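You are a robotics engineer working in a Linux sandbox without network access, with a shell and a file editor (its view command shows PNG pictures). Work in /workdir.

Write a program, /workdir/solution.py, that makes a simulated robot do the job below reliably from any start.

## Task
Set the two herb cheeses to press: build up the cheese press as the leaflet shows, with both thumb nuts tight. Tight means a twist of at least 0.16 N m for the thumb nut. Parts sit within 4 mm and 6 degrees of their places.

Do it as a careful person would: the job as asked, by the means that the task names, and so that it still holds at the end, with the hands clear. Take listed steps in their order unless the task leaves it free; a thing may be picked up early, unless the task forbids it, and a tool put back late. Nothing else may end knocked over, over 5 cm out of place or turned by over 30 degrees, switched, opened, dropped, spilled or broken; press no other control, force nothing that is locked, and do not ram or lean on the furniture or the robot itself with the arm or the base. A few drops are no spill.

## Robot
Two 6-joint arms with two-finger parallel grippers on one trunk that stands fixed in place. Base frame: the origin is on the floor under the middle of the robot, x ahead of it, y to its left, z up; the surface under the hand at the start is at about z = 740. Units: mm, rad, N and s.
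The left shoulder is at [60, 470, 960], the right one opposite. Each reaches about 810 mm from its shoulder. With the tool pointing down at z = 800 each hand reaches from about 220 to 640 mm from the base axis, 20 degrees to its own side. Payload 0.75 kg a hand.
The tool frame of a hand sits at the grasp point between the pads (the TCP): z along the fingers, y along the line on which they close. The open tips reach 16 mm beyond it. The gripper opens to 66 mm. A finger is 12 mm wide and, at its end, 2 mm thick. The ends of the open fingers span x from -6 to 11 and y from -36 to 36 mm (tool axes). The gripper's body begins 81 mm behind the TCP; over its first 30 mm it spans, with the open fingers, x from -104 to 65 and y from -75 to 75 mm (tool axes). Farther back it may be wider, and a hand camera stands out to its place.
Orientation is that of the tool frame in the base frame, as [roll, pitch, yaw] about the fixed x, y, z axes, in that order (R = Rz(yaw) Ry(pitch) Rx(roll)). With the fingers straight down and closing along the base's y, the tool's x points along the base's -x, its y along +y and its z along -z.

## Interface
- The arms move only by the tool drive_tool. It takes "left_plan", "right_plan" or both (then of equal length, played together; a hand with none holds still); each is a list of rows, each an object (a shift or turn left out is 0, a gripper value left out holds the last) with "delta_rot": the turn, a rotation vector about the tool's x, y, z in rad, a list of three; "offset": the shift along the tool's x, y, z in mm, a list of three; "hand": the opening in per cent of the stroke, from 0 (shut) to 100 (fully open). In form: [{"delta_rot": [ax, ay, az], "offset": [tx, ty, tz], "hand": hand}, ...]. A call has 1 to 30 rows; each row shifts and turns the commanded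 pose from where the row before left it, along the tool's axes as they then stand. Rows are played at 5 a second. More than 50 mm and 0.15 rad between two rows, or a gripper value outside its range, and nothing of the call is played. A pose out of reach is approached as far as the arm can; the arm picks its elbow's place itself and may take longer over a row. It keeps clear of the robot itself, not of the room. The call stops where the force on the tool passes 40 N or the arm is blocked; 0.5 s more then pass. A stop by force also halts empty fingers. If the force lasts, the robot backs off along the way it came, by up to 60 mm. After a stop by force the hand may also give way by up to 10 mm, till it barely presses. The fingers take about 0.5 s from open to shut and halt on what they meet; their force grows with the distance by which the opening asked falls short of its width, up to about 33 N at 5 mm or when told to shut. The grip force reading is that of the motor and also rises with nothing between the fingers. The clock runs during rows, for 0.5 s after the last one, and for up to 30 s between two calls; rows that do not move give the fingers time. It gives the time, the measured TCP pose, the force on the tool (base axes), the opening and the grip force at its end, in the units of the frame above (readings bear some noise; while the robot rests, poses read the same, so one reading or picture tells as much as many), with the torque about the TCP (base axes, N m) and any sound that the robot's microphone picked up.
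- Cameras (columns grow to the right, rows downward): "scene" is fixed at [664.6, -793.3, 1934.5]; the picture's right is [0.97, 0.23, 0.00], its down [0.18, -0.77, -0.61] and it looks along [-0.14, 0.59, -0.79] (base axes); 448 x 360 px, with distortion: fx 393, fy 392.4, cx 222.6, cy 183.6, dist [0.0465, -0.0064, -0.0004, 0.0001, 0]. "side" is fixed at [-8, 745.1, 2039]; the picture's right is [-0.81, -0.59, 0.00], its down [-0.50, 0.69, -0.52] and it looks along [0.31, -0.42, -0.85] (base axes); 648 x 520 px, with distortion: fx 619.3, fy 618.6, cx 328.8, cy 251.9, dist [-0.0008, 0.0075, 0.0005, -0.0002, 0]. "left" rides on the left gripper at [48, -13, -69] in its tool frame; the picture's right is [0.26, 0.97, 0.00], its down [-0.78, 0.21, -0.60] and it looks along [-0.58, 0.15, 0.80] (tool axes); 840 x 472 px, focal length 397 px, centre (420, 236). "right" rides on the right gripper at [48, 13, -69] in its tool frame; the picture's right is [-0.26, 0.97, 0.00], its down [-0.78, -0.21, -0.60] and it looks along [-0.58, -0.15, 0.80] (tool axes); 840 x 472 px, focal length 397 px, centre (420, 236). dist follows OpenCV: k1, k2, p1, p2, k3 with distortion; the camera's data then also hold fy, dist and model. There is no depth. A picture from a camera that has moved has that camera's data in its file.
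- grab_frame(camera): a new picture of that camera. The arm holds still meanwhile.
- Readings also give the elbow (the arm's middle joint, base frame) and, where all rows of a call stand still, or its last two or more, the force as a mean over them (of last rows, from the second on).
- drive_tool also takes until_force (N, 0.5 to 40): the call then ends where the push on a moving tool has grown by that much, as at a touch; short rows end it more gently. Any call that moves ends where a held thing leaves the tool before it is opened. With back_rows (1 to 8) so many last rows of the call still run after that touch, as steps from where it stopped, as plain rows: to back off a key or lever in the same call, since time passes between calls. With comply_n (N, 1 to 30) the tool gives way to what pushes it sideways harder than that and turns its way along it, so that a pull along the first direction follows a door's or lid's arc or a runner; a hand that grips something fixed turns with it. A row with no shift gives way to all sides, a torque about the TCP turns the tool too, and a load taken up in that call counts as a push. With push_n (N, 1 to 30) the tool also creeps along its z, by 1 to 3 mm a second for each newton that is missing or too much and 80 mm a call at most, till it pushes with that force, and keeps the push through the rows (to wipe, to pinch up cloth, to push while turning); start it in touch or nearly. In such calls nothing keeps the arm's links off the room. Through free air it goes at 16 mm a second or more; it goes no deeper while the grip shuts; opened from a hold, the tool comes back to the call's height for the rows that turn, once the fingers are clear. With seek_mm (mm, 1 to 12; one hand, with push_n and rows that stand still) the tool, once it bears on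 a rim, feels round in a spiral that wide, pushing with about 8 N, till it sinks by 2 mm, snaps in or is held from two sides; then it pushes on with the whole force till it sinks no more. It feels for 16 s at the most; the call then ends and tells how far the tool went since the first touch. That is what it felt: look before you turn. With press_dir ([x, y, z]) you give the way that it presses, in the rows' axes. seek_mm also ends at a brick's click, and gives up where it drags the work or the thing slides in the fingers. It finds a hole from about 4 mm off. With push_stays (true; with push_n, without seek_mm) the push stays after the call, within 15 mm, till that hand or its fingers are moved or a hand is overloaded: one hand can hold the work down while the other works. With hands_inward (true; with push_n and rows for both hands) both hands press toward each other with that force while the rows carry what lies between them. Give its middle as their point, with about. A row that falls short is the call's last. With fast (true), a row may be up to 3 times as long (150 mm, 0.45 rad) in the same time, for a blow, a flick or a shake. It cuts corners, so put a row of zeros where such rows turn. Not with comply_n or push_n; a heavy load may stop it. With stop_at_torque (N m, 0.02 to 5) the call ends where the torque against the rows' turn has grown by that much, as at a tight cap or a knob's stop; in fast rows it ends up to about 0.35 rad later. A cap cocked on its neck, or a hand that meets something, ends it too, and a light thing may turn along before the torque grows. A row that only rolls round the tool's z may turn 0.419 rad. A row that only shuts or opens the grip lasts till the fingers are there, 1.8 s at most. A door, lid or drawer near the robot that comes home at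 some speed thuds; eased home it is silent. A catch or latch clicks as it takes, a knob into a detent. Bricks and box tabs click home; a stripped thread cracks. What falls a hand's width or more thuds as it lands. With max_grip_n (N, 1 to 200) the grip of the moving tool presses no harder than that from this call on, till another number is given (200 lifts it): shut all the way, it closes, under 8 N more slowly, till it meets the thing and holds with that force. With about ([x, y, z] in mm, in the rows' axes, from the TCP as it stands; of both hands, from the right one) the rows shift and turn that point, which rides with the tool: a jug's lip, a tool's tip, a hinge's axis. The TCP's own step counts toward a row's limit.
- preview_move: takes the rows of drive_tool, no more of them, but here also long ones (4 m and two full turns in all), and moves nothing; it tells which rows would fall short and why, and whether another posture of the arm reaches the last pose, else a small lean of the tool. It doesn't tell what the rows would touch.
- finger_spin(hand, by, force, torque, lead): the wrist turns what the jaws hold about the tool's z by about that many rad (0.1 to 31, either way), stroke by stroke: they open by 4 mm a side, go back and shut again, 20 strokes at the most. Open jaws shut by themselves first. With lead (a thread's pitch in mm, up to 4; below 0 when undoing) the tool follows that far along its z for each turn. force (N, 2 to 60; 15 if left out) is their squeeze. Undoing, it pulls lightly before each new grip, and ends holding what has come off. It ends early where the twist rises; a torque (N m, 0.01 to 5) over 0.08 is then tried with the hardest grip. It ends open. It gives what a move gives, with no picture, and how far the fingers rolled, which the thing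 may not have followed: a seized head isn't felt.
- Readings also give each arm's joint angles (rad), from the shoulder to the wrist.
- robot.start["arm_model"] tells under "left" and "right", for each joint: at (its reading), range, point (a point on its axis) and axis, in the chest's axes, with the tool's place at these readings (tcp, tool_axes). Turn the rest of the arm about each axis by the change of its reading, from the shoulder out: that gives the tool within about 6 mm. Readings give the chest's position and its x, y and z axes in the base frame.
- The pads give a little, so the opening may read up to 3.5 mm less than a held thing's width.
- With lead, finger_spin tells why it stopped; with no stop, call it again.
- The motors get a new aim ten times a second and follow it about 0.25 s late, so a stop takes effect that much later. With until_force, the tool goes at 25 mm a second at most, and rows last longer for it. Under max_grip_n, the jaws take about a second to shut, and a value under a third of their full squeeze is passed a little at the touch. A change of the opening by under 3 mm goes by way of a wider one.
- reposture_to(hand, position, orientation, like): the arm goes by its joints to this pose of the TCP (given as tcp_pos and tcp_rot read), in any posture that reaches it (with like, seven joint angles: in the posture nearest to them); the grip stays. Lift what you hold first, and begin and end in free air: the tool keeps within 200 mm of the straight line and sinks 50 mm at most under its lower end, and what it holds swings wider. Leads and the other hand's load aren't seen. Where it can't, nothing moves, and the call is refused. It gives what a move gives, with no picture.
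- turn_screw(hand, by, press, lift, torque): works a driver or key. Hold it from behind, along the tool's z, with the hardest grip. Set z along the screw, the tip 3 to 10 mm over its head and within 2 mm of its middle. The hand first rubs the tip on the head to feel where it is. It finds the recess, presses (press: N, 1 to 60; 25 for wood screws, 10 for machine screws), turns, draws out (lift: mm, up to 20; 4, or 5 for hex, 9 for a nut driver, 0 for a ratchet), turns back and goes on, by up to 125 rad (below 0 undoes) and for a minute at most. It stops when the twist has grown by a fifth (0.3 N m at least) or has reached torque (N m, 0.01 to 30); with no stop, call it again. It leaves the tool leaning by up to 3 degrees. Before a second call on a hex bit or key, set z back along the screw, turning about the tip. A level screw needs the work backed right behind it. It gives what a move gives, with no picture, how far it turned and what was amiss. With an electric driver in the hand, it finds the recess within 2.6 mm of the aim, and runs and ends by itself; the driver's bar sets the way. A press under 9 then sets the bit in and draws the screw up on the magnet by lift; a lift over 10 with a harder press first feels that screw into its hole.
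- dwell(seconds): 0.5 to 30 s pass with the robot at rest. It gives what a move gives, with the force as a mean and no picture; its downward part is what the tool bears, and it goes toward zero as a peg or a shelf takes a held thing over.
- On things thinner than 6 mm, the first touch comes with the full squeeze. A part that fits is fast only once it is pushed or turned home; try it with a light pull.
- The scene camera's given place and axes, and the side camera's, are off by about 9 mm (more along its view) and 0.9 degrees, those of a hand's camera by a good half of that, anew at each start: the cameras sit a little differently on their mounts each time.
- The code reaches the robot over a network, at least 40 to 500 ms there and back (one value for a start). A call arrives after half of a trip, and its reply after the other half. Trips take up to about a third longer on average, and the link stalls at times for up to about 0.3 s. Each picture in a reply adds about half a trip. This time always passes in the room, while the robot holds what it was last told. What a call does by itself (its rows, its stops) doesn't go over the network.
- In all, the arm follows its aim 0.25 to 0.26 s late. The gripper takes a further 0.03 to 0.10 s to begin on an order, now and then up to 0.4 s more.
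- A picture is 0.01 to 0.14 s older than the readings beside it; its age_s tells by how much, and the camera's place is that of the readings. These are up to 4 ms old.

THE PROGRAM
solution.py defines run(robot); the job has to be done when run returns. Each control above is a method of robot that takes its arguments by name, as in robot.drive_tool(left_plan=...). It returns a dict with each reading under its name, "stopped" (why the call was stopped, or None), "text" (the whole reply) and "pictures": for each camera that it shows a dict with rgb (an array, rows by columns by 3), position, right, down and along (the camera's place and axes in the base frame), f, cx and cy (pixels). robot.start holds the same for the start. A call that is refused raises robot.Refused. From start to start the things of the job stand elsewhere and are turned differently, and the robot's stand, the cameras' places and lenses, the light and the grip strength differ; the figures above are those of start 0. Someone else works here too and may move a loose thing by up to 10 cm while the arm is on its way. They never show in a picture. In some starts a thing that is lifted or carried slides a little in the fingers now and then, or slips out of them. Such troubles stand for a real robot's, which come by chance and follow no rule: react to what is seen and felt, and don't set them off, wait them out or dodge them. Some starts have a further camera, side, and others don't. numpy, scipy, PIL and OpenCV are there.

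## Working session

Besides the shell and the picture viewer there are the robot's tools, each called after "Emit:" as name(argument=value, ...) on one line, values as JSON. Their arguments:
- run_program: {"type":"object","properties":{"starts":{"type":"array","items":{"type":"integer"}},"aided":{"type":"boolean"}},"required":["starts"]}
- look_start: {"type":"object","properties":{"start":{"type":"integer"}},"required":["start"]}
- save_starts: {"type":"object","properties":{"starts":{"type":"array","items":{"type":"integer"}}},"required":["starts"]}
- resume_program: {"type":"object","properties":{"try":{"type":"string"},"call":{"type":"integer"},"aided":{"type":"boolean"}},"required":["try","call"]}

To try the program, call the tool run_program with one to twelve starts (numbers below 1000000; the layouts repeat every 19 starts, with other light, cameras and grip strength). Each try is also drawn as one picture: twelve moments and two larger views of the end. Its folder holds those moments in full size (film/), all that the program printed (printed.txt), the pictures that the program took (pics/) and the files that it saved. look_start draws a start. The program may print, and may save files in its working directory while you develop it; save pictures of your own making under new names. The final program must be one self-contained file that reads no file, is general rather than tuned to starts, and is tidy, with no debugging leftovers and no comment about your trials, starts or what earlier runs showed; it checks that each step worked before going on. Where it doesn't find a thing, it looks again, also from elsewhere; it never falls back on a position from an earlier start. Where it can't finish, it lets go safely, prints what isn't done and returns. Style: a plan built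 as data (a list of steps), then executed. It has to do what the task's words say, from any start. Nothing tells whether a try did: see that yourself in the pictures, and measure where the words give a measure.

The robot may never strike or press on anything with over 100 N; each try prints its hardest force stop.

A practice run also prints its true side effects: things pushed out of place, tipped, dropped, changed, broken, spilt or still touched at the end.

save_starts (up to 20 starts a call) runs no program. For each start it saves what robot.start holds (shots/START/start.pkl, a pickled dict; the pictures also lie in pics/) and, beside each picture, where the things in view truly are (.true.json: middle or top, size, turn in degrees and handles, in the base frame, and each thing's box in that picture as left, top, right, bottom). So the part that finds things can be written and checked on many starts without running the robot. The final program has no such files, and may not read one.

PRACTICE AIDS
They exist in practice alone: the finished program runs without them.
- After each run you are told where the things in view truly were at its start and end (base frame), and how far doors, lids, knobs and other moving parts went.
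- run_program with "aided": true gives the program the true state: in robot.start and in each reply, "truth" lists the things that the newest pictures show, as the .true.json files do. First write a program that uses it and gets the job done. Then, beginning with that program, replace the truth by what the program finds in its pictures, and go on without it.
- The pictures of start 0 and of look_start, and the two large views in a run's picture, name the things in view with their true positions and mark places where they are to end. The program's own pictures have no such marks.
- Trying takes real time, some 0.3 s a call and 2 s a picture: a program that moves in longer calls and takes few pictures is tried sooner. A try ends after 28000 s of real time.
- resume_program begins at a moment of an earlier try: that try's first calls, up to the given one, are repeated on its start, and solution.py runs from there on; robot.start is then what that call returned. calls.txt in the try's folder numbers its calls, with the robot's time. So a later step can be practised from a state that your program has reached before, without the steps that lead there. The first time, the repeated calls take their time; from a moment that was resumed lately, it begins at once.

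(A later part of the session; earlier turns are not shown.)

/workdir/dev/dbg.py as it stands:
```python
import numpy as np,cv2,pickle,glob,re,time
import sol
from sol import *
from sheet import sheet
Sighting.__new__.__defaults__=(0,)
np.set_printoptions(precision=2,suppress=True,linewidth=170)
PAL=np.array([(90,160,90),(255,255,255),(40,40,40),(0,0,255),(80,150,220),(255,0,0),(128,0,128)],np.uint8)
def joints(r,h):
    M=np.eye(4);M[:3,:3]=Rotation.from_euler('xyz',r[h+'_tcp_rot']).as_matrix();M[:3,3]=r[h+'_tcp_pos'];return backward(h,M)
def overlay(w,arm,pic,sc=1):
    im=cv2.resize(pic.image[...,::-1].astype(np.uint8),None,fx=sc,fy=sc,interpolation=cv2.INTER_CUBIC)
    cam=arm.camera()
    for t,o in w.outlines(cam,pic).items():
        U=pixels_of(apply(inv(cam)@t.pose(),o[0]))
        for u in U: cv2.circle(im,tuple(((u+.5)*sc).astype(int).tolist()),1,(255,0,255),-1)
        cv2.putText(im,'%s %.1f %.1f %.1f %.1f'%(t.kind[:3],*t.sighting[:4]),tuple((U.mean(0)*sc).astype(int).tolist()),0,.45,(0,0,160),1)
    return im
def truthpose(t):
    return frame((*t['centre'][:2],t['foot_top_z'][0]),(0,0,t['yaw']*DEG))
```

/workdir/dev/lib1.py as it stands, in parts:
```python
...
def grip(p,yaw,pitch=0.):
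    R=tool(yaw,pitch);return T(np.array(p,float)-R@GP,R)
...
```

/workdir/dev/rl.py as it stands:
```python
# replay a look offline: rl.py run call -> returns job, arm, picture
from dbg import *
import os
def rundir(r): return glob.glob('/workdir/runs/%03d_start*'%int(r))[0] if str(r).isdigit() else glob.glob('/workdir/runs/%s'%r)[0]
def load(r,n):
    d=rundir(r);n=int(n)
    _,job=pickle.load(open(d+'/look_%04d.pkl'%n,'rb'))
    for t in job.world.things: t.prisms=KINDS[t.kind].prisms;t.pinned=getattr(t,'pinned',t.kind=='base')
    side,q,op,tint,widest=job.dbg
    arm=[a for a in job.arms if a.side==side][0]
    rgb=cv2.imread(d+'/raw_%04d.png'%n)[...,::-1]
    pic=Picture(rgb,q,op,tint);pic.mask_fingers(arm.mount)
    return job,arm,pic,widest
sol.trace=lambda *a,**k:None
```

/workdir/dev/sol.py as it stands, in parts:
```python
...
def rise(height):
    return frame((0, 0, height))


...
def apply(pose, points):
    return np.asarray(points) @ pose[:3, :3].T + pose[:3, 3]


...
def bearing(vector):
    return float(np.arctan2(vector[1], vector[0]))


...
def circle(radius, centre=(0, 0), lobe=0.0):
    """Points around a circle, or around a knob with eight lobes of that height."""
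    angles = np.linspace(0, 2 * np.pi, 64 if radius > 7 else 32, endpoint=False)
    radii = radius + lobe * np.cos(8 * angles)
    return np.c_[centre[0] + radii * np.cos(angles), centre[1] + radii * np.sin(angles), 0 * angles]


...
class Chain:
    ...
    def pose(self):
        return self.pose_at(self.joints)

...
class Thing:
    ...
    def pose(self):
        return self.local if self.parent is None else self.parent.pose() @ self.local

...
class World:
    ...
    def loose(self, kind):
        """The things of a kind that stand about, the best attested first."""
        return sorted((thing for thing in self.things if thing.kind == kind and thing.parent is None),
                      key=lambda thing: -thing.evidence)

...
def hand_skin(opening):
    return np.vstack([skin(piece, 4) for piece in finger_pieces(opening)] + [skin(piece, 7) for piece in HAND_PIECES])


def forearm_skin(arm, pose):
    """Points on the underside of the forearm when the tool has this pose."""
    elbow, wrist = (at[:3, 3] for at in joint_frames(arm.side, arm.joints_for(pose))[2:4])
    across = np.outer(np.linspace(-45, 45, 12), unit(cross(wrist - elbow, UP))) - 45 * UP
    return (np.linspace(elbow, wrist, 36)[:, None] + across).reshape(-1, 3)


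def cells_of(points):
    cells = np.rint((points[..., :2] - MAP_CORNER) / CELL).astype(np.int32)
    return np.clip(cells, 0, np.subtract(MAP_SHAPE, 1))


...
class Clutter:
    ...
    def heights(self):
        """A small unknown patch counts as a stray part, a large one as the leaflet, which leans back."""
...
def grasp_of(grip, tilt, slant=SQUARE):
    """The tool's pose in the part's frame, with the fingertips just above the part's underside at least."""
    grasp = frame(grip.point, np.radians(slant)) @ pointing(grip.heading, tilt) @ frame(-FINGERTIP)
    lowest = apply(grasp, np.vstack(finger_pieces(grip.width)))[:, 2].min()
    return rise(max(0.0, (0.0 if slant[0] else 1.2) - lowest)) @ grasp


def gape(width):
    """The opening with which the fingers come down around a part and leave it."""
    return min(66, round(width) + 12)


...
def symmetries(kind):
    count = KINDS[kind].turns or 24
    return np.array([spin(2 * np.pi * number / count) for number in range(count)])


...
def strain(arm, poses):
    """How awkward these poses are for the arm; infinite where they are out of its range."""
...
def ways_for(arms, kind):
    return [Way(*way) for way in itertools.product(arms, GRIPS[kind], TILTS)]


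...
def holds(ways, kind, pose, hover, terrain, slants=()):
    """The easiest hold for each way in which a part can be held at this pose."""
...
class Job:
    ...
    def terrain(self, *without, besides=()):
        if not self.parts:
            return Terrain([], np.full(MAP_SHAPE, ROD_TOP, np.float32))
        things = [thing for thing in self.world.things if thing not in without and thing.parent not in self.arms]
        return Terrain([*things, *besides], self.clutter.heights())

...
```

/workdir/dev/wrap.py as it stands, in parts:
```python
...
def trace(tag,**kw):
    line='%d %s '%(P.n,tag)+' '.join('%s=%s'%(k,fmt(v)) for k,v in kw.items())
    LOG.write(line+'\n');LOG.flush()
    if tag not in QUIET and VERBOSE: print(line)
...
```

View /workdir/view/a.png

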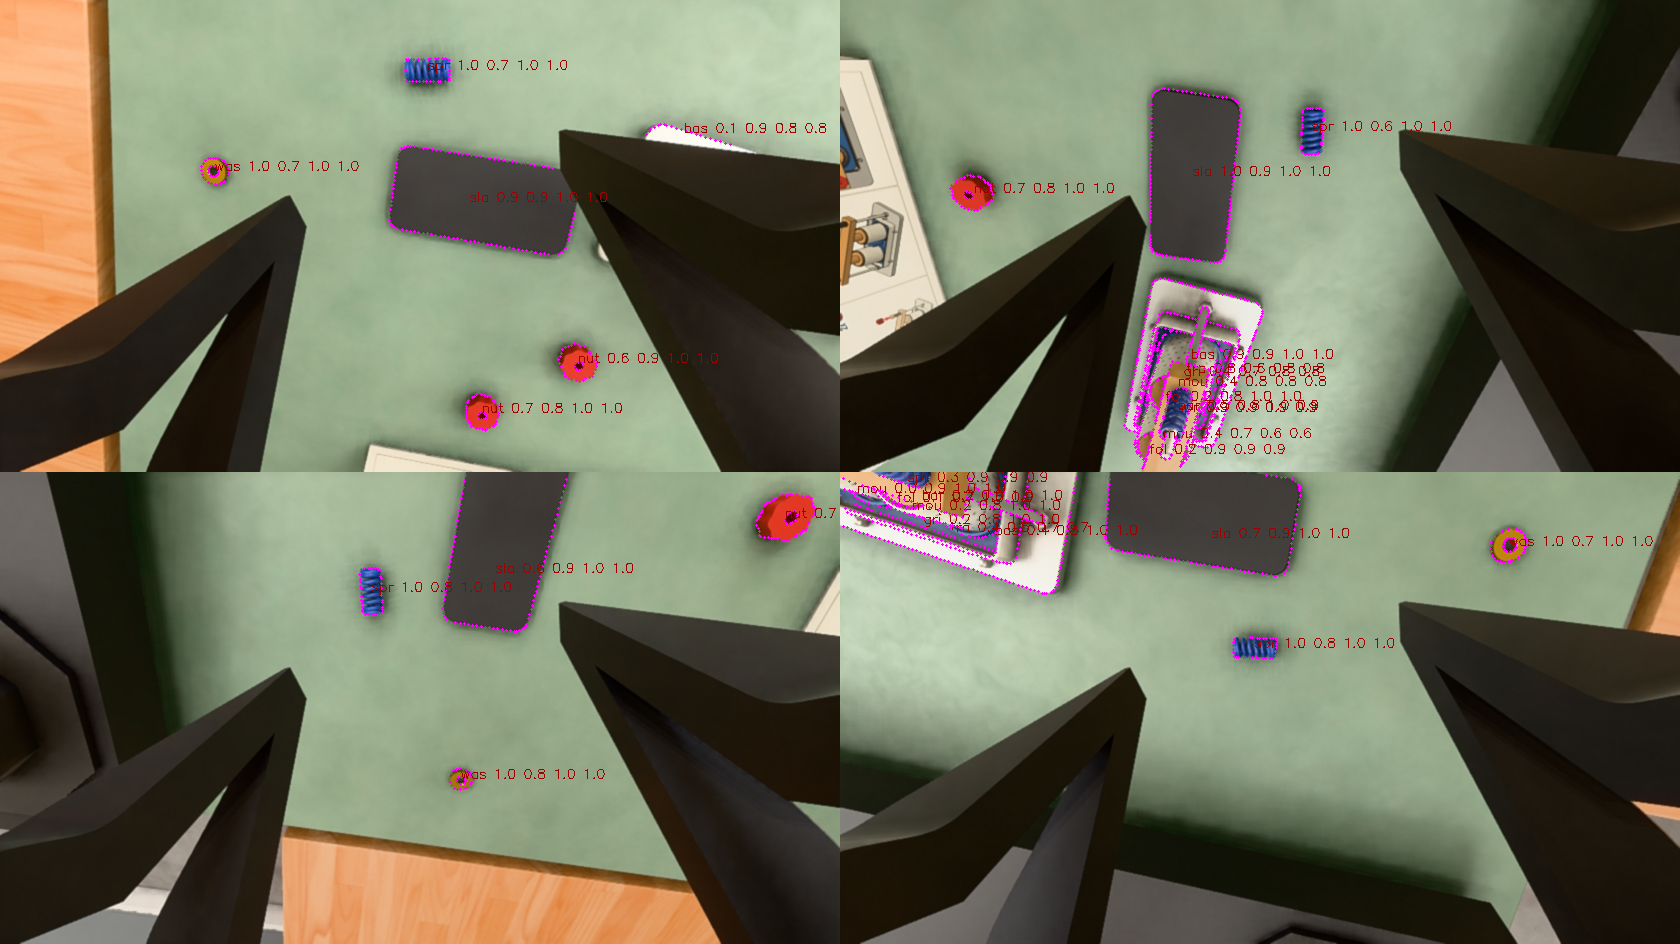

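```bash
cd /workdir/dev; export OMP_NUM_THREADS=1; (timeout 280 python loc.py 031_start17 spring 762 764 767 | cut -c1-170 | tail -12) ; (timeout 280 python loc.py 032_start12 mould 694 697 699 702| cut -c1-170)
```

```text
dropping spring [585.1  -84.98 740.  ]
guess leaning=False start=[586.32 -85.24 740.00] at=[584.95 -84.81 740.02] tilt=0.04 sighting=(1.57 0.62 0.92 0.76 7.28) tally=13.00
guess leaning=True start=[586.32 -85.24 740.00] at=[584.31 -84.72 739.33] tilt=9.28 sighting=(1.58 0.72 0.93 0.93 10.38) tally=17.00
guess leaning=False start=[576.90 -87.40 748.70] at=[576.84 -87.10 748.69] tilt=90.00 sighting=(1.54 0.87 1.00 1.00 16.16) tally=39.75
guess leaning=True start=[576.90 -87.40 748.70] at=[576.84 -87.15 749.10] tilt=91.00 sighting=(1.57 0.89 1.00 1.00 16.69) tally=43.25
guess leaning=False start=[572.18 -90.03 758.00] at=[584.96 -84.81 740.01] tilt=0.04 sighting=(1.57 0.63 0.92 0.79 7.60) tally=15.00
guess leaning=True start=[572.18 -90.03 758.00] at=[583.69 -85.03 740.76] tilt=7.70 sighting=(1.62 0.76 0.92 0.92 12.48) tally=21.00
guess leaning=False start=[563.72 -91.94 766.70] at=[576.78 -87.10 748.69] tilt=90.00 sighting=(1.54 0.84 1.00 1.00 15.54) tally=38.75
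guess leaning=True start=[563.72 -91.94 766.70] at=[576.60 -87.32 749.29] tilt=91.05 sighting=(1.57 0.83 1.00 1.00 15.31) tally=38.25
time 11.165695994
39.75000000000001 [594.21 -82.39 748.69] [ 0.97  0.26 -0.  ]
[('cheese mould', [500.0, 5.0, 792.0], 101.0, 0), ('cheese mould', [647.0, 359.0, 770.0], -100.0, 90)]
[('cheese mould', [500.0, 5.0, 792.0], 101.0, 0), ('cheese mould', [647.0, 359.0, 770.0], -100.0, 90)]
dropping mould [651.97 354.14 740.  ]
[('cheese mould', [500.0, 5.0, 792.0], 101.0, 0), ('cheese mould', [647.0, 359.0, 770.0], -100.0, 90)]
[('cheese mould', [500.0, 5.0, 792.0], 101.0, 0), ('cheese mould', [647.0, 359.0, 770.0], -100.0, 90)]
guess leaning=False start=[617.14 358.89 788.00] at=[623.01 361.34 769.98] tilt=89.99 sighting=(2.90 0.86 1.00 1.00 45.46) tally=165.25
guess leaning=True start=[617.14 358.89 788.00] at=[622.67 361.52 769.90] tilt=90.17 sighting=(2.90 0.85 0.99 0.99 45.06) tally=162.25
guess leaning=False start=[681.34 350.75 770.00] at=[681.94 350.62 769.95] tilt=89.84 sighting=(2.91 0.71 1.00 1.00 44.10) tally=161.40
guess leaning=True start=[681.34 350.75 770.00] at=[682.65 350.85 767.63] tilt=85.78 sighting=(2.91 0.67 1.00 1.00 40.58) tally=143.50
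guess leaning=False start=[668.51 350.44 788.00] at=[681.83 350.74 769.95] tilt=89.85 sighting=(2.91 0.72 1.00 1.00 45.52) tally=163.40
guess leaning=True start=[668.51 350.44 788.00] at=[681.37 351.76 767.51] tilt=85.72 sighting=(2.91 0.68 1.00 1.00 41.72) tally=146.80
guess leaning=False start=[649.64 353.74 800.00] at=[652.49 357.26 800.05] tilt=179.95 sighting=(2.92 0.28 0.80 0.44 -10.15) tally=-44.50
guess leaning=True start=[649.64 353.74 800.00] at=[644.24 357.59 790.56] tilt=168.29 sighting=(2.88 0.28 0.76 0.35 -15.24) tally=-49.50
guess leaning=False start=[650.45 354.28 740.00] at=[651.41 357.11 740.07] tilt=0.04 sighting=(2.97 0.23 0.81 0.44 -23.65) tally=-93.05
guess leaning=True start=[650.45 354.28 740.00] at=[652.77 359.18 733.38] tilt=5.36 sighting=(2.92 0.32 0.86 0.39 -8.66) tally=-42.05
guess leaning=False start=[637.84 355.74 758.00] at=[651.17 357.16 740.09] tilt=0.06 sighting=(2.97 0.23 0.81 0.42 -24.13) tally=-94.75
guess leaning=True start=[637.84 355.74 758.00] at=[644.06 360.34 752.13] tilt=6.25 sighting=(3.04 0.19 0.57 0.27 -42.55) tally=-169.00
time 19.587089508
165.24999999999997 [652.54 356.01 769.99] [ 0.98 -0.18  0.  ]
```

View /workdir/view/a.png

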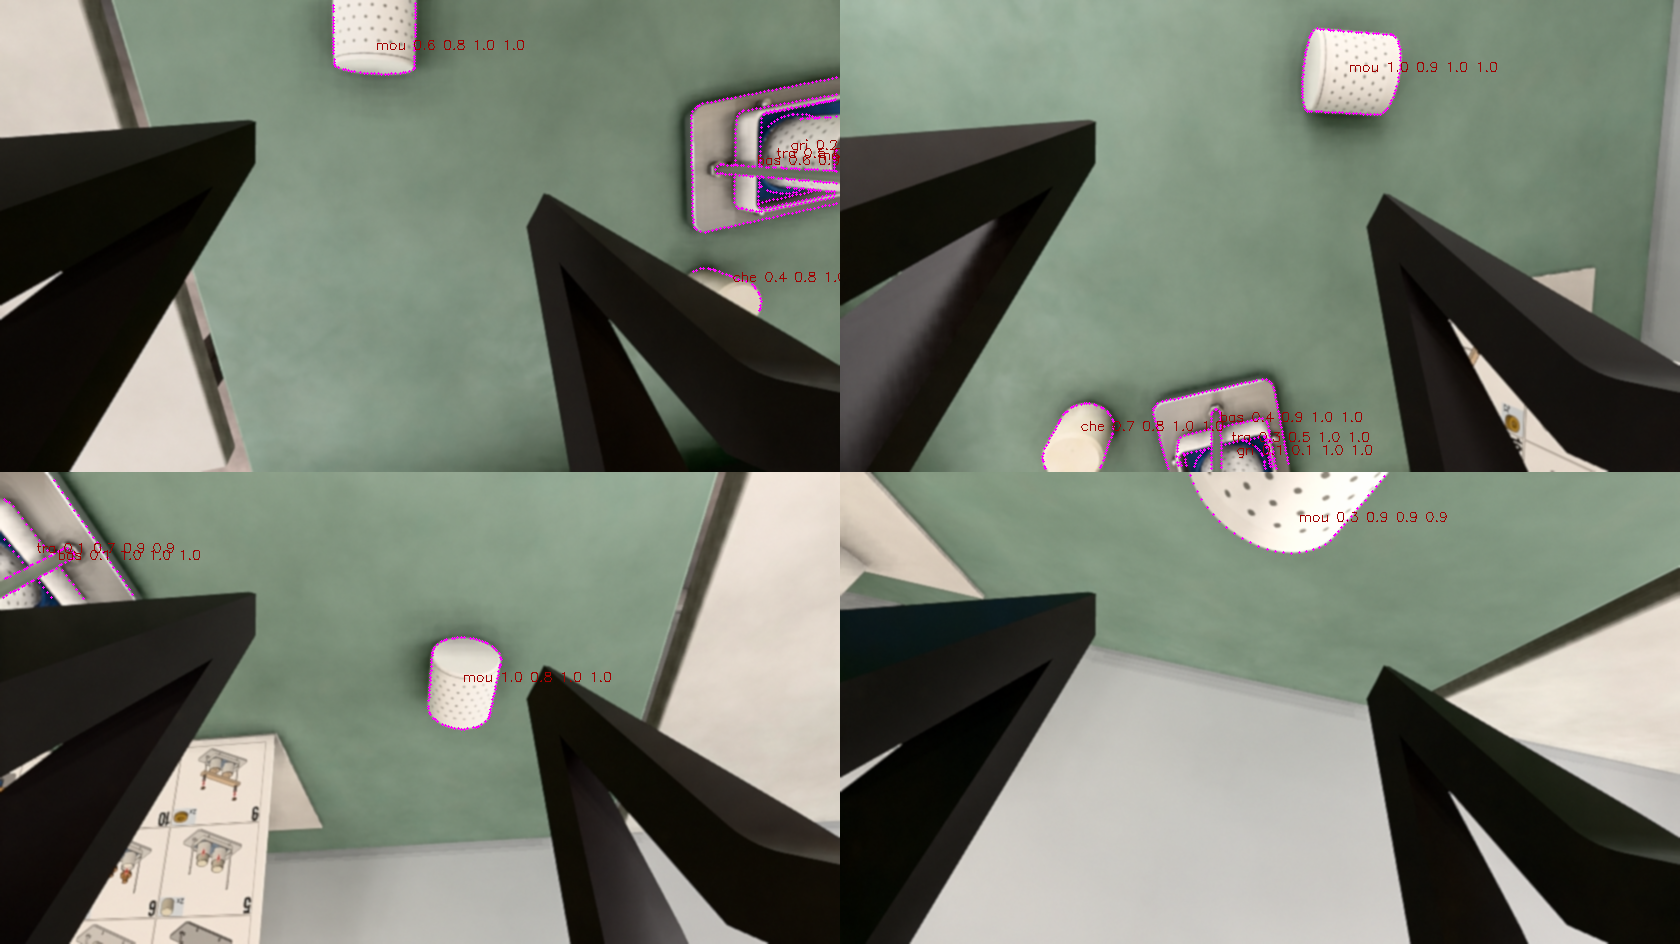

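```bash
cd /workdir/runs; python - <<'E'
import glob,re,collections
import numpy as np
P=collections.defaultdict(list);S=collections.defaultdict(list)
for d in sorted(glob.glob('03[12]_start*')):
    step=None
    for l in open(d+'/trace.txt'):
        w=l.split()
        if w[1]=='step': step=l.split('name=')[1].split(' t=')[0].split()[-1]
        n=[float(x) for x in re.findall(r'-?\d+\.\d+',l)]
        if w[1]=='placed': P[step].append((n[0],np.hypot(n[1],n[2]),n[3],n[4]))
        if w[1]=='seat' and len(n)>=12: S[step].append((n[0],n[1],n[2],n[5],np.hypot(n[8],n[9]),n[10],n[11]))
for k,v in P.items():
    v=np.array(v);print(k,len(v));print('  short',np.sort(v[:,0]).round(1).tolist());print('  z',np.percentile(v[:,2],[0,25,50,75,90,100]).round(1),'xy',np.percentile(v[:,1],[50,75,90,100]).round(1),'tilt',np.percentile(v[:,3],[50,75,90,100]).round(1))
    s=np.array(S[k]);print('  seat sharp',np.sort(s[:,1]).round(2).tolist());print('  share',np.percentile(s[:,0],[0,50]).round(2),'col',np.percentile(s[:,2],[0,10,50]).round(2))
E
```

```text
tray 27
  short [-2.3, -1.8, -1.8, -1.6, -1.3, -1.3, -1.2, -1.1, -1.0, -0.8, -0.2, -0.0, 0.4, 1.4, 2.2, 2.4, 2.5, 2.6, 3.0, 3.4, 6.1, 6.4, 6.6, 7.5, 8.4, 8.4, 14.2]
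  z [-1.7 -0.5  3.2  6.   7.2 20.3] xy [1.6 3.1 4.8 7. ] tilt [ 0.7  1.4  2.6 12.3]
  seat sharp [0.36, 0.47, 0.52, 0.58, 0.58, 0.6, 0.6, 0.6, 0.62, 0.65, 0.67, 0.69, 0.71]
  share [1.26 1.4 ] col [0.92 0.95 1.  ]
grid 29
  short [-0.7, 0.0, 0.1, 0.2, 0.3, 0.4, 0.6, 1.0, 1.1, 1.2, 1.2, 1.8, 2.0, 2.1, 4.2, 4.3, 5.0, 12.7, 14.6, 15.3, 16.5, 16.6, 17.2, 17.6, 17.8, 17.9, 18.2, 18.3, 18.3]
  z [-0.1  1.1  4.5 16.8 18.1 18.4] xy [2.9 5.4 6.4 7.5] tilt [1.  1.3 2.7 8.8]
  seat sharp [0.69, 0.69, 0.7, 0.72, 0.73, 0.73, 0.74, 0.74, 0.75, 0.76, 0.78, 0.8, 0.83]
  share [1.19 1.39] col [0.95 0.97 1.  ]
mould 31
  short [-2.2, -2.1, -2.0, -1.4, -1.2, -0.9, -0.8, -0.7, -0.5, -0.5, -0.4, -0.3, -0.3, -0.2, -0.1, -0.1, -0.1, -0.1, -0.1, -0.1, -0.0, 0.1, 0.1, 0.2, 0.3, 0.6, 0.6, 1.0, 2.0, 5.2, 14.2]
  z [-2.4 -0.5 -0.   0.4  1.2 13.8] xy [1.3 2.2 4.2 7.7] tilt [0.5 0.9 1.4 3.6]
  seat sharp [0.48, 0.48, 0.54, 0.56, 0.59, 0.61, 0.61, 0.61, 0.62, 0.63, 0.64, 0.65, 0.65, 0.66, 0.68, 0.68, 0.68, 0.69, 0.7, 0.73, 0.73, 0.74, 0.74, 0.74, 0.79]
  share [1.23 1.68] col [0.98 1.   1.  ]
cheese 60
  short [-4.4, -1.5, -1.4, -1.4, -1.4, -1.3, -1.3, -1.2, -0.9, -0.9, -0.9, -0.7, -0.6, -0.5, 0.0, 0.1, 0.3, 0.3, 0.4, 0.4, 0.5, 0.5, 10.7, 11.0, 11.2, 11.2, 11.2, 11.3, 11.4, 11.4, 11.5, 11.5, 11.5, 11.6, 11.6, 11.6, 11.7, 11.7, 11.8, 11.9, 12.0, 12.2, 12.3, 12.3, 12.3, 12.7, 12.9, 13.0, 13.0, 13.3, 13.4, 13.5, 13.5, 13.5, 13.6, 14.1, 14.1, 14.2, 14.3, 14.8]
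  z [-4.4  0.  12.  12.6 13.8 14.6] xy [1.4 2.7 4.1 6.4] tilt [0.5 0.8 1.1 1.9]
  seat sharp [0.3, 0.35, 0.35, 0.36, 0.37, 0.42, 0.44, 0.45, 0.45, 0.45, 0.46, 0.47, 0.47, 0.48, 0.49, 0.5, 0.51, 0.52, 0.56, 0.57, 0.57, 0.62]
  share [0.98 1.38] col [0.44 0.54 0.74]
follower 17
  short [-1.6, -1.6, -1.3, -1.2, -1.1, -1.0, -0.9, -0.6, -0.5, -0.5, -0.3, -0.2, -0.1, 0.2, 0.4, 1.6, 2.0]
  z [-1.2 -1.  -0.5  0.1  1.1  2.5] xy [1.4 2.3 2.5 3.1] tilt [0.6 1.7 2.1 4.3]
  seat sharp [0.58, 0.58, 0.59, 0.59, 0.66, 0.68, 0.69, 0.7, 0.7, 0.7, 0.72, 0.75, 0.78, 0.78, 0.79, 0.79, 0.8]
  share [1.04 1.75] col [0.96 1.   1.  ]
bar 14
  short [-0.7, -0.6, -0.5, -0.3, -0.2, 0.1, 2.4, 3.6, 3.9, 4.8, 22.9, 45.3, 47.2, 48.6]
  z [-1.  -0.1  3.2 18.8 46.6 48.4] xy [1.1 1.4 2.5 5.7] tilt [0.4 0.6 1.4 4.2]
  seat sharp [0.71, 0.78, 0.8, 0.81, 0.83, 0.84, 0.9]
  share [1.09 1.26] col [1. 1. 1.]
spring 18
  short [-3.4, -2.8, -2.7, -2.6, -2.5, -2.4, -1.7, -1.6, -1.3, -1.1, 31.1, 31.3, 31.4, 32.0, 33.5, 33.7, 34.5, 54.2]
  z [-14.   -2.3  -1.1  31.7  34.1  55. ] xy [1.3 1.8 3.5 4.2] tilt [0.5 0.7 0.9 1.1]
  seat sharp [0.51, 0.69, 0.73, 0.78, 0.78, 0.79, 0.84, 0.87, 0.88, 0.96]
  share [1.25 1.83] col [0.85 0.88 0.94]
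washer 8
  short [-3.7, -3.1, -3.0, -2.8, -2.8, -2.6, -2.4, 0.6]
  z [-3.8 -3.  -2.9 -2.6 -1.4  0.1] xy [0.9 1.2 1.3 1.4] tilt [0.7 0.9 1.2 1.4]
  seat sharp [0.56, 0.58, 0.62, 0.67, 0.7, 0.71, 0.8, 0.8]
  share [1.45 1.82] col [0.97 0.99 1.  ]
nut 8
  short [0.1, 0.1, 0.1, 0.6, 0.8, 0.8, 1.1, 1.1]
  z [0.2 0.3 0.7 1.  1.1 1.2] xy [0.6 0.8 1.4 2.7] tilt [0.3 0.4 0.7 1.4]
  seat sharp [0.68, 0.72, 0.73, 0.75, 0.76, 0.78, 0.79, 0.84]
  share [0.77 1.26] col [0.97 0.99 1.  ]
```

```bash
cd /workdir/dev; export OMP_NUM_THREADS=1; cat t19.py | head -40; grep -v -E " (lower|lift|held|hover|truth) " /workdir/runs/032_start20/trace.txt | tail -14 | cut -c1-170; ls /workdir/runs/032_start20/ck* 
```

```text
from t16 import *
def why(s,name):
    job,st=walk(s,name);kind=st.details[0]
    L=job.world.loose(kind)
    for th in L:
        ter=job.terrain(th)
        if holds(ways_for(job.arms,kind),kind,th.pose(),PICK_HOVER,ter): continue
        H=job.clutter.heights();lf=np.argwhere(H>=60)*CELL+MAP_CORNER
        print(s,name,th.pose()[:3,3],'yaw %.0f'%(bearing(th.pose()[:2,0])/DEG),'leaflet x>%d'%lf[(abs(lf[:,1])<150)&(lf[:,0]>400),0].min(),'base',job.parts['base'].pose()[:2,3],'%.0f'%(bearing(job.parts['base'].pose()[:2,0])/DEG),'d',[int(norm((th.pose()[:3,3]-SHOULDERS[a.side])[:2])) for a in job.arms])
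        out=[];best=1e9
        for way in ways_for(job.arms,kind):
            tools=th.pose()@symmetries(kind)@grasp_of(way.grip,way.tilt)
            best=min(best,norm(way.arm.wrist(tools),axis=1).min())
            stn=strain(way.arm,np.vstack([tools,rise(55)@tools])).reshape(2,-1).max(0)
            R=[]
            for k in np.flatnonzero(np.isfinite(stn)):
                def worst(P,m):
                    r,c=cells_of(P).T;lack=ter.grown[r,c,m]-P[:,2];i=lack.argmax();return lack[i],P[i],ter.grown[r[i],c[i],m]-TABLE,i
                sk=hand_skin(gape(way.grip.width))
                a=worst(apply(tools[k],sk),0);b=worst(forearm_skin(way.arm,tools[k]),1)
                low=apply(tools[k],sk)[sk[:,2]<-30,2].min()-TABLE-4
                R.append((max(a[0],b[0],2-low),'%s%d hand %.0f(h%.0f %s) fore %.0f(h%.0f) low %.0f'%(way.arm.side[0],round(way.tilt/DEG),a[0],a[2],sk[a[3]].round(),b[0],b[2],low)))
            if R: out.append(min(R))
        print('   min stretch %.0f'%best,*['\n     '+o[1] for o in sorted(out)[:3]])
for a in sys.argv[1:]: why(*a.split(':'))
444 down short=0.52
445 shut opening=24.50
466 placed short=-0.13 error=[0.47 2.40 -0.11] tilt=1.93
474 seat seated=(1.59 0.72 0.99 0.59) amiss=(1.58 0.70 0.98 0.58) error=[0.71 3.44 0.01] tilt=1.28
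474 step name=make room for the last parts t=933.60 cpu=99.09 wall=881.56
474 step name=fit the bar t=933.60 cpu=101.54 wall=886.72
478 SETBACK why=no arm can bring the bar to its place
482 SETBACK why=no arm can bring the bar to its place
486 SETBACK why=no arm can bring the bar to its place
490 SETBACK why=no arm can bring the bar to its place
494 SETBACK why=no arm can bring the bar to its place
498 SETBACK why=no arm can bring the bar to its place
502 SETBACK why=no arm can bring the bar to its place
506 SETBACK why=no arm can bring the bar to its place
/workdir/runs/032_start20/ck_0049.pkl
/workdir/runs/032_start20/ck_0094.pkl
/workdir/runs/032_start20/ck_0179.pkl
/workdir/runs/032_start20/ck_0225.pkl
/workdir/runs/032_start20/ck_0284.pkl
/workdir/runs/032_start20/ck_0331.pkl
/workdir/runs/032_start20/ck_0379.pkl
/workdir/runs/032_start20/ck_0427.pkl
/workdir/runs/032_start20/ck_0474.pkl
```

```bash
cd /workdir/dev; export OMP_NUM_THREADS=1; cat > t40.py <<'E'
from rl import *
import sys
_,job=pickle.load(open(rundir('032_start20')+'/ck_0474.pkl','rb'))
for t in job.world.things: t.prisms=KINDS[t.kind].prisms
th=job.world.loose('bar')[0];kind='bar'
print(th.pose()[:3,3],bearing(th.pose()[:2,0])/DEG,job.parts['base'].pose()[:3,3],bearing(job.parts['base'].pose()[:2,0])/DEG)
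ter=job.terrain(th);ways=ways_for(job.arms,kind)
goal=job.parts['base'].pose()@rise(112)
ends=holds(ways,kind,goal,104,ter);starts=holds(ways,kind,th.pose(),PICK_HOVER,ter,SLANTS['bar'])
print(len(ends),len(starts))
for w,h in starts.items(): print(w.arm.side,w.grip.point,round(w.tilt/DEG),round(h.cost,1),h.slant)
H=job.clutter.heights()
im=np.clip((ter.grown[...,0]-TABLE)*1.2,0,255).astype(np.uint8)
im=cv2.applyColorMap(im,cv2.COLORMAP_JET)
cv2.polylines(im,[cells_of(apply(th.pose(),th.prisms[0].rim))[:,::-1].copy()],True,(255,255,255))
for a in job.arms: cv2.circle(im,tuple(cells_of(SHOULDERS[a.side])[::-1].tolist()),5,(255,255,255),-1)
raw=cv2.imread(rundir('032_start20')+'/raw_0476.png')
cv2.imwrite('/workdir/view/a.png',np.vstack([im[::-1,::-1],np.pad(raw,((0,0),(0,60),(0,0)))]))
out=[]
for way in ways:
  for sl in [SQUARE]+SLANTS['bar']:
    tools=th.pose()@symmetries(kind)@grasp_of(way.grip,way.tilt,sl)
    stn=strain(way.arm,np.vstack([tools,rise(55)@tools])).reshape(2,-1).max(0)
    for k in np.flatnonzero(np.isfinite(stn)):
        def worst(P,m):
            r,c=cells_of(P).T;lack=ter.grown[r,c,m]-P[:,2];i=lack.argmax();return lack[i],P[i],ter.grown[r[i],c[i],m]-TABLE,i
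        sk=hand_skin(gape(way.grip.width))
        a=worst(apply(tools[k],sk),0);b=worst(forearm_skin(way.arm,tools[k]),1)
        low=apply(tools[k],sk)[sk[:,2]<-30,2].min()-TABLE-4
        out.append((max(a[0],b[0],2-low),'%s g%d t%d sl%d strain %.0f hand %.0f(h%.0f %s) fore %.0f(h%.0f) low %.0f'%(way.arm.side[0],way.grip.point[0],round(way.tilt/DEG),sl[0],stn[k],a[0],a[2],sk[a[3]].round(),b[0],b[2],low)))
print(*[o[1] for o in sorted(out)[:12]],sep='\n')
E
timeout 200 python t40.py; ls /workdir/runs/032_start20/raw_04[78]*
```

```text
[605.94 -76.4  739.62] 115.16465471537005 [373.34   7.88 739.71] 177.31773733268776
99 0
l g60 t-49 sl0 strain 8 hand 110(h183 [ 10.  75. -81.]) fore -101(h-3) low -6
l g60 t-44 sl-9 strain 4 hand 125(h183 [ -4.  75. -81.]) fore -94(h17) low 5
l g60 t-49 sl-9 strain 3 hand 127(h183 [  2.  75. -81.]) fore -100(h-3) low -8
l g60 t-38 sl-16 strain 5 hand 130(h183 [-12.  68. -81.]) fore -83(h40) low 14
l g60 t-44 sl-16 strain 2 hand 132(h183 [ -4.  68. -81.]) fore -92(h17) low 5
l g60 t-49 sl-16 strain 5 hand 133(h183 [  2.  68. -81.]) fore -99(h-3) low -8
l g-60 t49 sl0 strain 9 hand 148(h183 [ 22. -77. -53.]) fore -106(h-3) low 2
l g-60 t38 sl16 strain 7 hand 151(h183 [ 22. -73. -58.]) fore -87(h40) low 13
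l g-60 t44 sl9 strain 5 hand 154(h183 [ 22. -77. -53.]) fore -99(h17) low 7
l g-40 t54 sl16 strain 12 hand 155(h183 [ 22. -75. -81.]) fore -70(h17) low -11
l g-60 t54 sl0 strain 7 hand 156(h183 [ 22. -77. -49.]) fore -92(h-3) low -6
l g-60 t49 sl9 strain 3 hand 161(h183 [ 22. -77. -49.]) fore -106(h-3) low -1
/workdir/runs/032_start20/raw_0471.png
/workdir/runs/032_start20/raw_0474.png
/workdir/runs/032_start20/raw_0476.png
/workdir/runs/032_start20/raw_0478.png
/workdir/runs/032_start20/raw_0480.png
/workdir/runs/032_start20/raw_0482.png
/workdir/runs/032_start20/raw_0484.png
/workdir/runs/032_start20/raw_0486.png
/workdir/runs/032_start20/raw_0488.png
```

View /workdir/view/a.png

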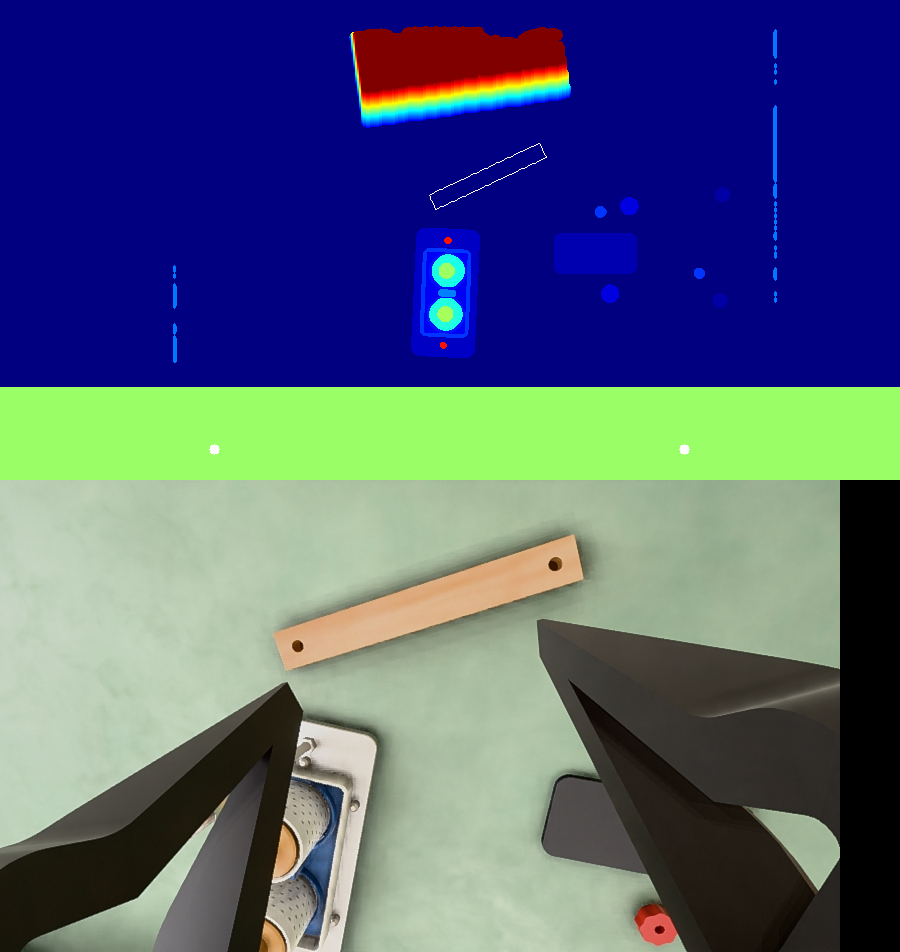

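```bash
cd /workdir/dev; cat t16.py; python - <<'E'
import json,glob
T={}
for f in sorted(glob.glob('/workdir/shots/1/pics/*.true.json')):
    j=json.load(open(f))
    for t in j if isinstance(j,list) else j['things']: T[t['name'],tuple(t['centre'])]=t
for t in T.values(): print(t['name'],t['centre'],t['yaw'])
E
grep -v -E " (lower|lift|held|truth) " /workdir/runs/032_start20/trace.txt | grep -E "SETBACK|plan" | cut -c1-150|head -20
```

```text
# offline planning over the saved layouts
from dbg import *
import sys,json,sol
class Fake:
    def __init__(s,r): s.start=r
def layout(s):
    T={}
    for f in glob.glob(f'/workdir/shots/{s}/pics/*.true.json'):
        j=json.load(open(f));j=j if isinstance(j,list) else j.get('things',j)
        for t in j: T[(t['name'],*t['centre'])]=t
    return list(T.values())
def make(s):
    job=Job(Fake(pickle.load(open(f'/workdir/shots/{s}/start.pkl','rb'))))
    for t in layout(s):
        k=t['name'].split()[-1]
        if k in KINDS:
            th=Thing(k);job.world.put(th,truthpose(t),SEATED)
    try: job.clutter=pickle.load(open(f'/tmp/cl{s}.pkl','rb'))
    except Exception:
        S=Clutter.SPOTS;job.clutter.foreign=(S[:,0]>735)&(abs(S[:,1])<215);job.clutter.bare=~job.clutter.foreign&(abs(S[:,1])<600)&(S[:,0]>170)&(S[:,0]<860)
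    job.parts['base']=job.world.loose('base')[0]
    return job
sol.trace=lambda *a,**k:None
Job.inspect=Job.search=lambda *a,**k:None
def walk(s,stop=None):
    job=make(s);out=[];t0=time.time()
    for st in PLAN:
        if st.action is Job.tighten:
            nut=job.parts[st.details[0]];on=[p for p in job.parts.values() if norm((p.pose()-nut.pose())[:2,3])<6]
            a,g=longest_stroke(job.arms,frame(nut.pose()[:3,3]),job.terrain(*on));out.append('arc:%s%d/%d'%(a.side[0].upper(),round(180-tilt_of(g[0])/DEG),len(g)) if len(g) else 'arc:FAIL')
        if st.action is Job.make_room:
            def take(th,tr): out.append('EARLY-%s:%s%d/%.0f'%(th.kind[:3],tr.arm.side[0].upper(),round(180-tilt_of(tr.grasp)/DEG),tr.cost));job.world.put(th,tr.goal,SEATED)
            job.take=take;job.set_down=lambda *a:None
            for _ in range(5):
                if job.make_room(): break
        if st.action is not Job.fit: continue
        kind,name,support,place,entry,slack,drop=st.details
        if name==stop: return job,st
        seat=job.parts[support].pose()@frame(place)@rise(drop)
        for _ in range(5):
            try: tr,th,direct=job.plan(kind,seat,entry+35)
            except Setback as e:
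                L=job.world.loose(kind);th=L[0] if L else Thing(kind)
                out.append(kind[:3]+(':FAIL(%d,%s)@%d,%d'%(len(job.dbg[0]),len(job.dbg[1]),*th.pose()[:2,3]) if 'arm' in str(e) else ':none'));break
            out.append('%s:%s%d%s/%.0f%s'%(kind[:3],tr.arm.side[0].upper(),round(180-tilt_of(tr.grasp)/DEG),('*%d'%tr.grip.point[0] if tr.grip.cost else '')+('s%d'%sum(tr.slant) if any(tr.slant) else ''),tr.cost,'' if direct else '>'))
            if direct: break
            job.world.put(th,tr.goal,SEATED)
        job.world.put(th,seat@rise(-drop),SEATED,job.parts['base']);job.parts[name]=th
    print(s,'%.0fs'%(time.time()-t0),*out,flush=True)
if __name__=='__main__':
  for s in sys.argv[1:]: walk(s)
cheese press base [371.0, 10.0, 830.0] -3.0
whey tray [381.0, 242.0, 751.0] 147.0
draining grid [556.0, 197.0, 757.0] 95.0
pressing bar [604.0, -75.0, 748.0] -65.0
cheese mould [427.0, 437.0, 770.0] -177.0
herb cheese [328.0, -133.0, 763.0] 129.0
wooden follower [606.0, -442.0, 760.0] -77.0
press spring [410.0, -498.0, 758.0] 25.0
brass washer [568.0, -544.0, 743.0] -34.0
cheese mould [634.0, 409.0, 770.0] -53.0
herb cheese [622.0, -320.0, 763.0] -96.0
wooden follower [726.0, -421.0, 760.0] 172.0
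press spring [534.0, -300.0, 758.0] -108.0
brass washer [356.0, -539.0, 743.0] -116.0
thumb nut [370.0, -319.0, 749.0] -57.0
thumb nut [545.0, -357.0, 749.0] -119.0
49 plan arm=left cost=5.37 direct=True tilt=0.00 at=[382.85 241.59 740.40]
94 plan arm=left cost=3.24 direct=True tilt=12.00 at=[558.42 195.93 739.91]
179 plan arm=left cost=3.26 direct=True tilt=12.00 at=[636.94 407.37 739.85]
225 plan arm=left cost=3.08 direct=True tilt=12.00 at=[429.79 436.43 740.19]
284 plan arm=right cost=4.10 direct=True tilt=0.00 at=[329.77 -134.38 739.98]
331 plan arm=right cost=5.67 direct=True tilt=12.00 at=[624.10 -321.93 740.37]
379 plan arm=right cost=3.95 direct=True tilt=0.00 at=[607.66 -443.90 740.08]
427 plan arm=right cost=6.24 direct=True tilt=31.00 at=[727.96 -422.88 740.17]
478 SETBACK why=no arm can bring the bar to its place
482 SETBACK why=no arm can bring the bar to its place
486 SETBACK why=no arm can bring the bar to its place
490 SETBACK why=no arm can bring the bar to its place
494 SETBACK why=no arm can bring the bar to its place
498 SETBACK why=no arm can bring the bar to its place
502 SETBACK why=no arm can bring the bar to its place
506 SETBACK why=no arm can bring the bar to its place
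```

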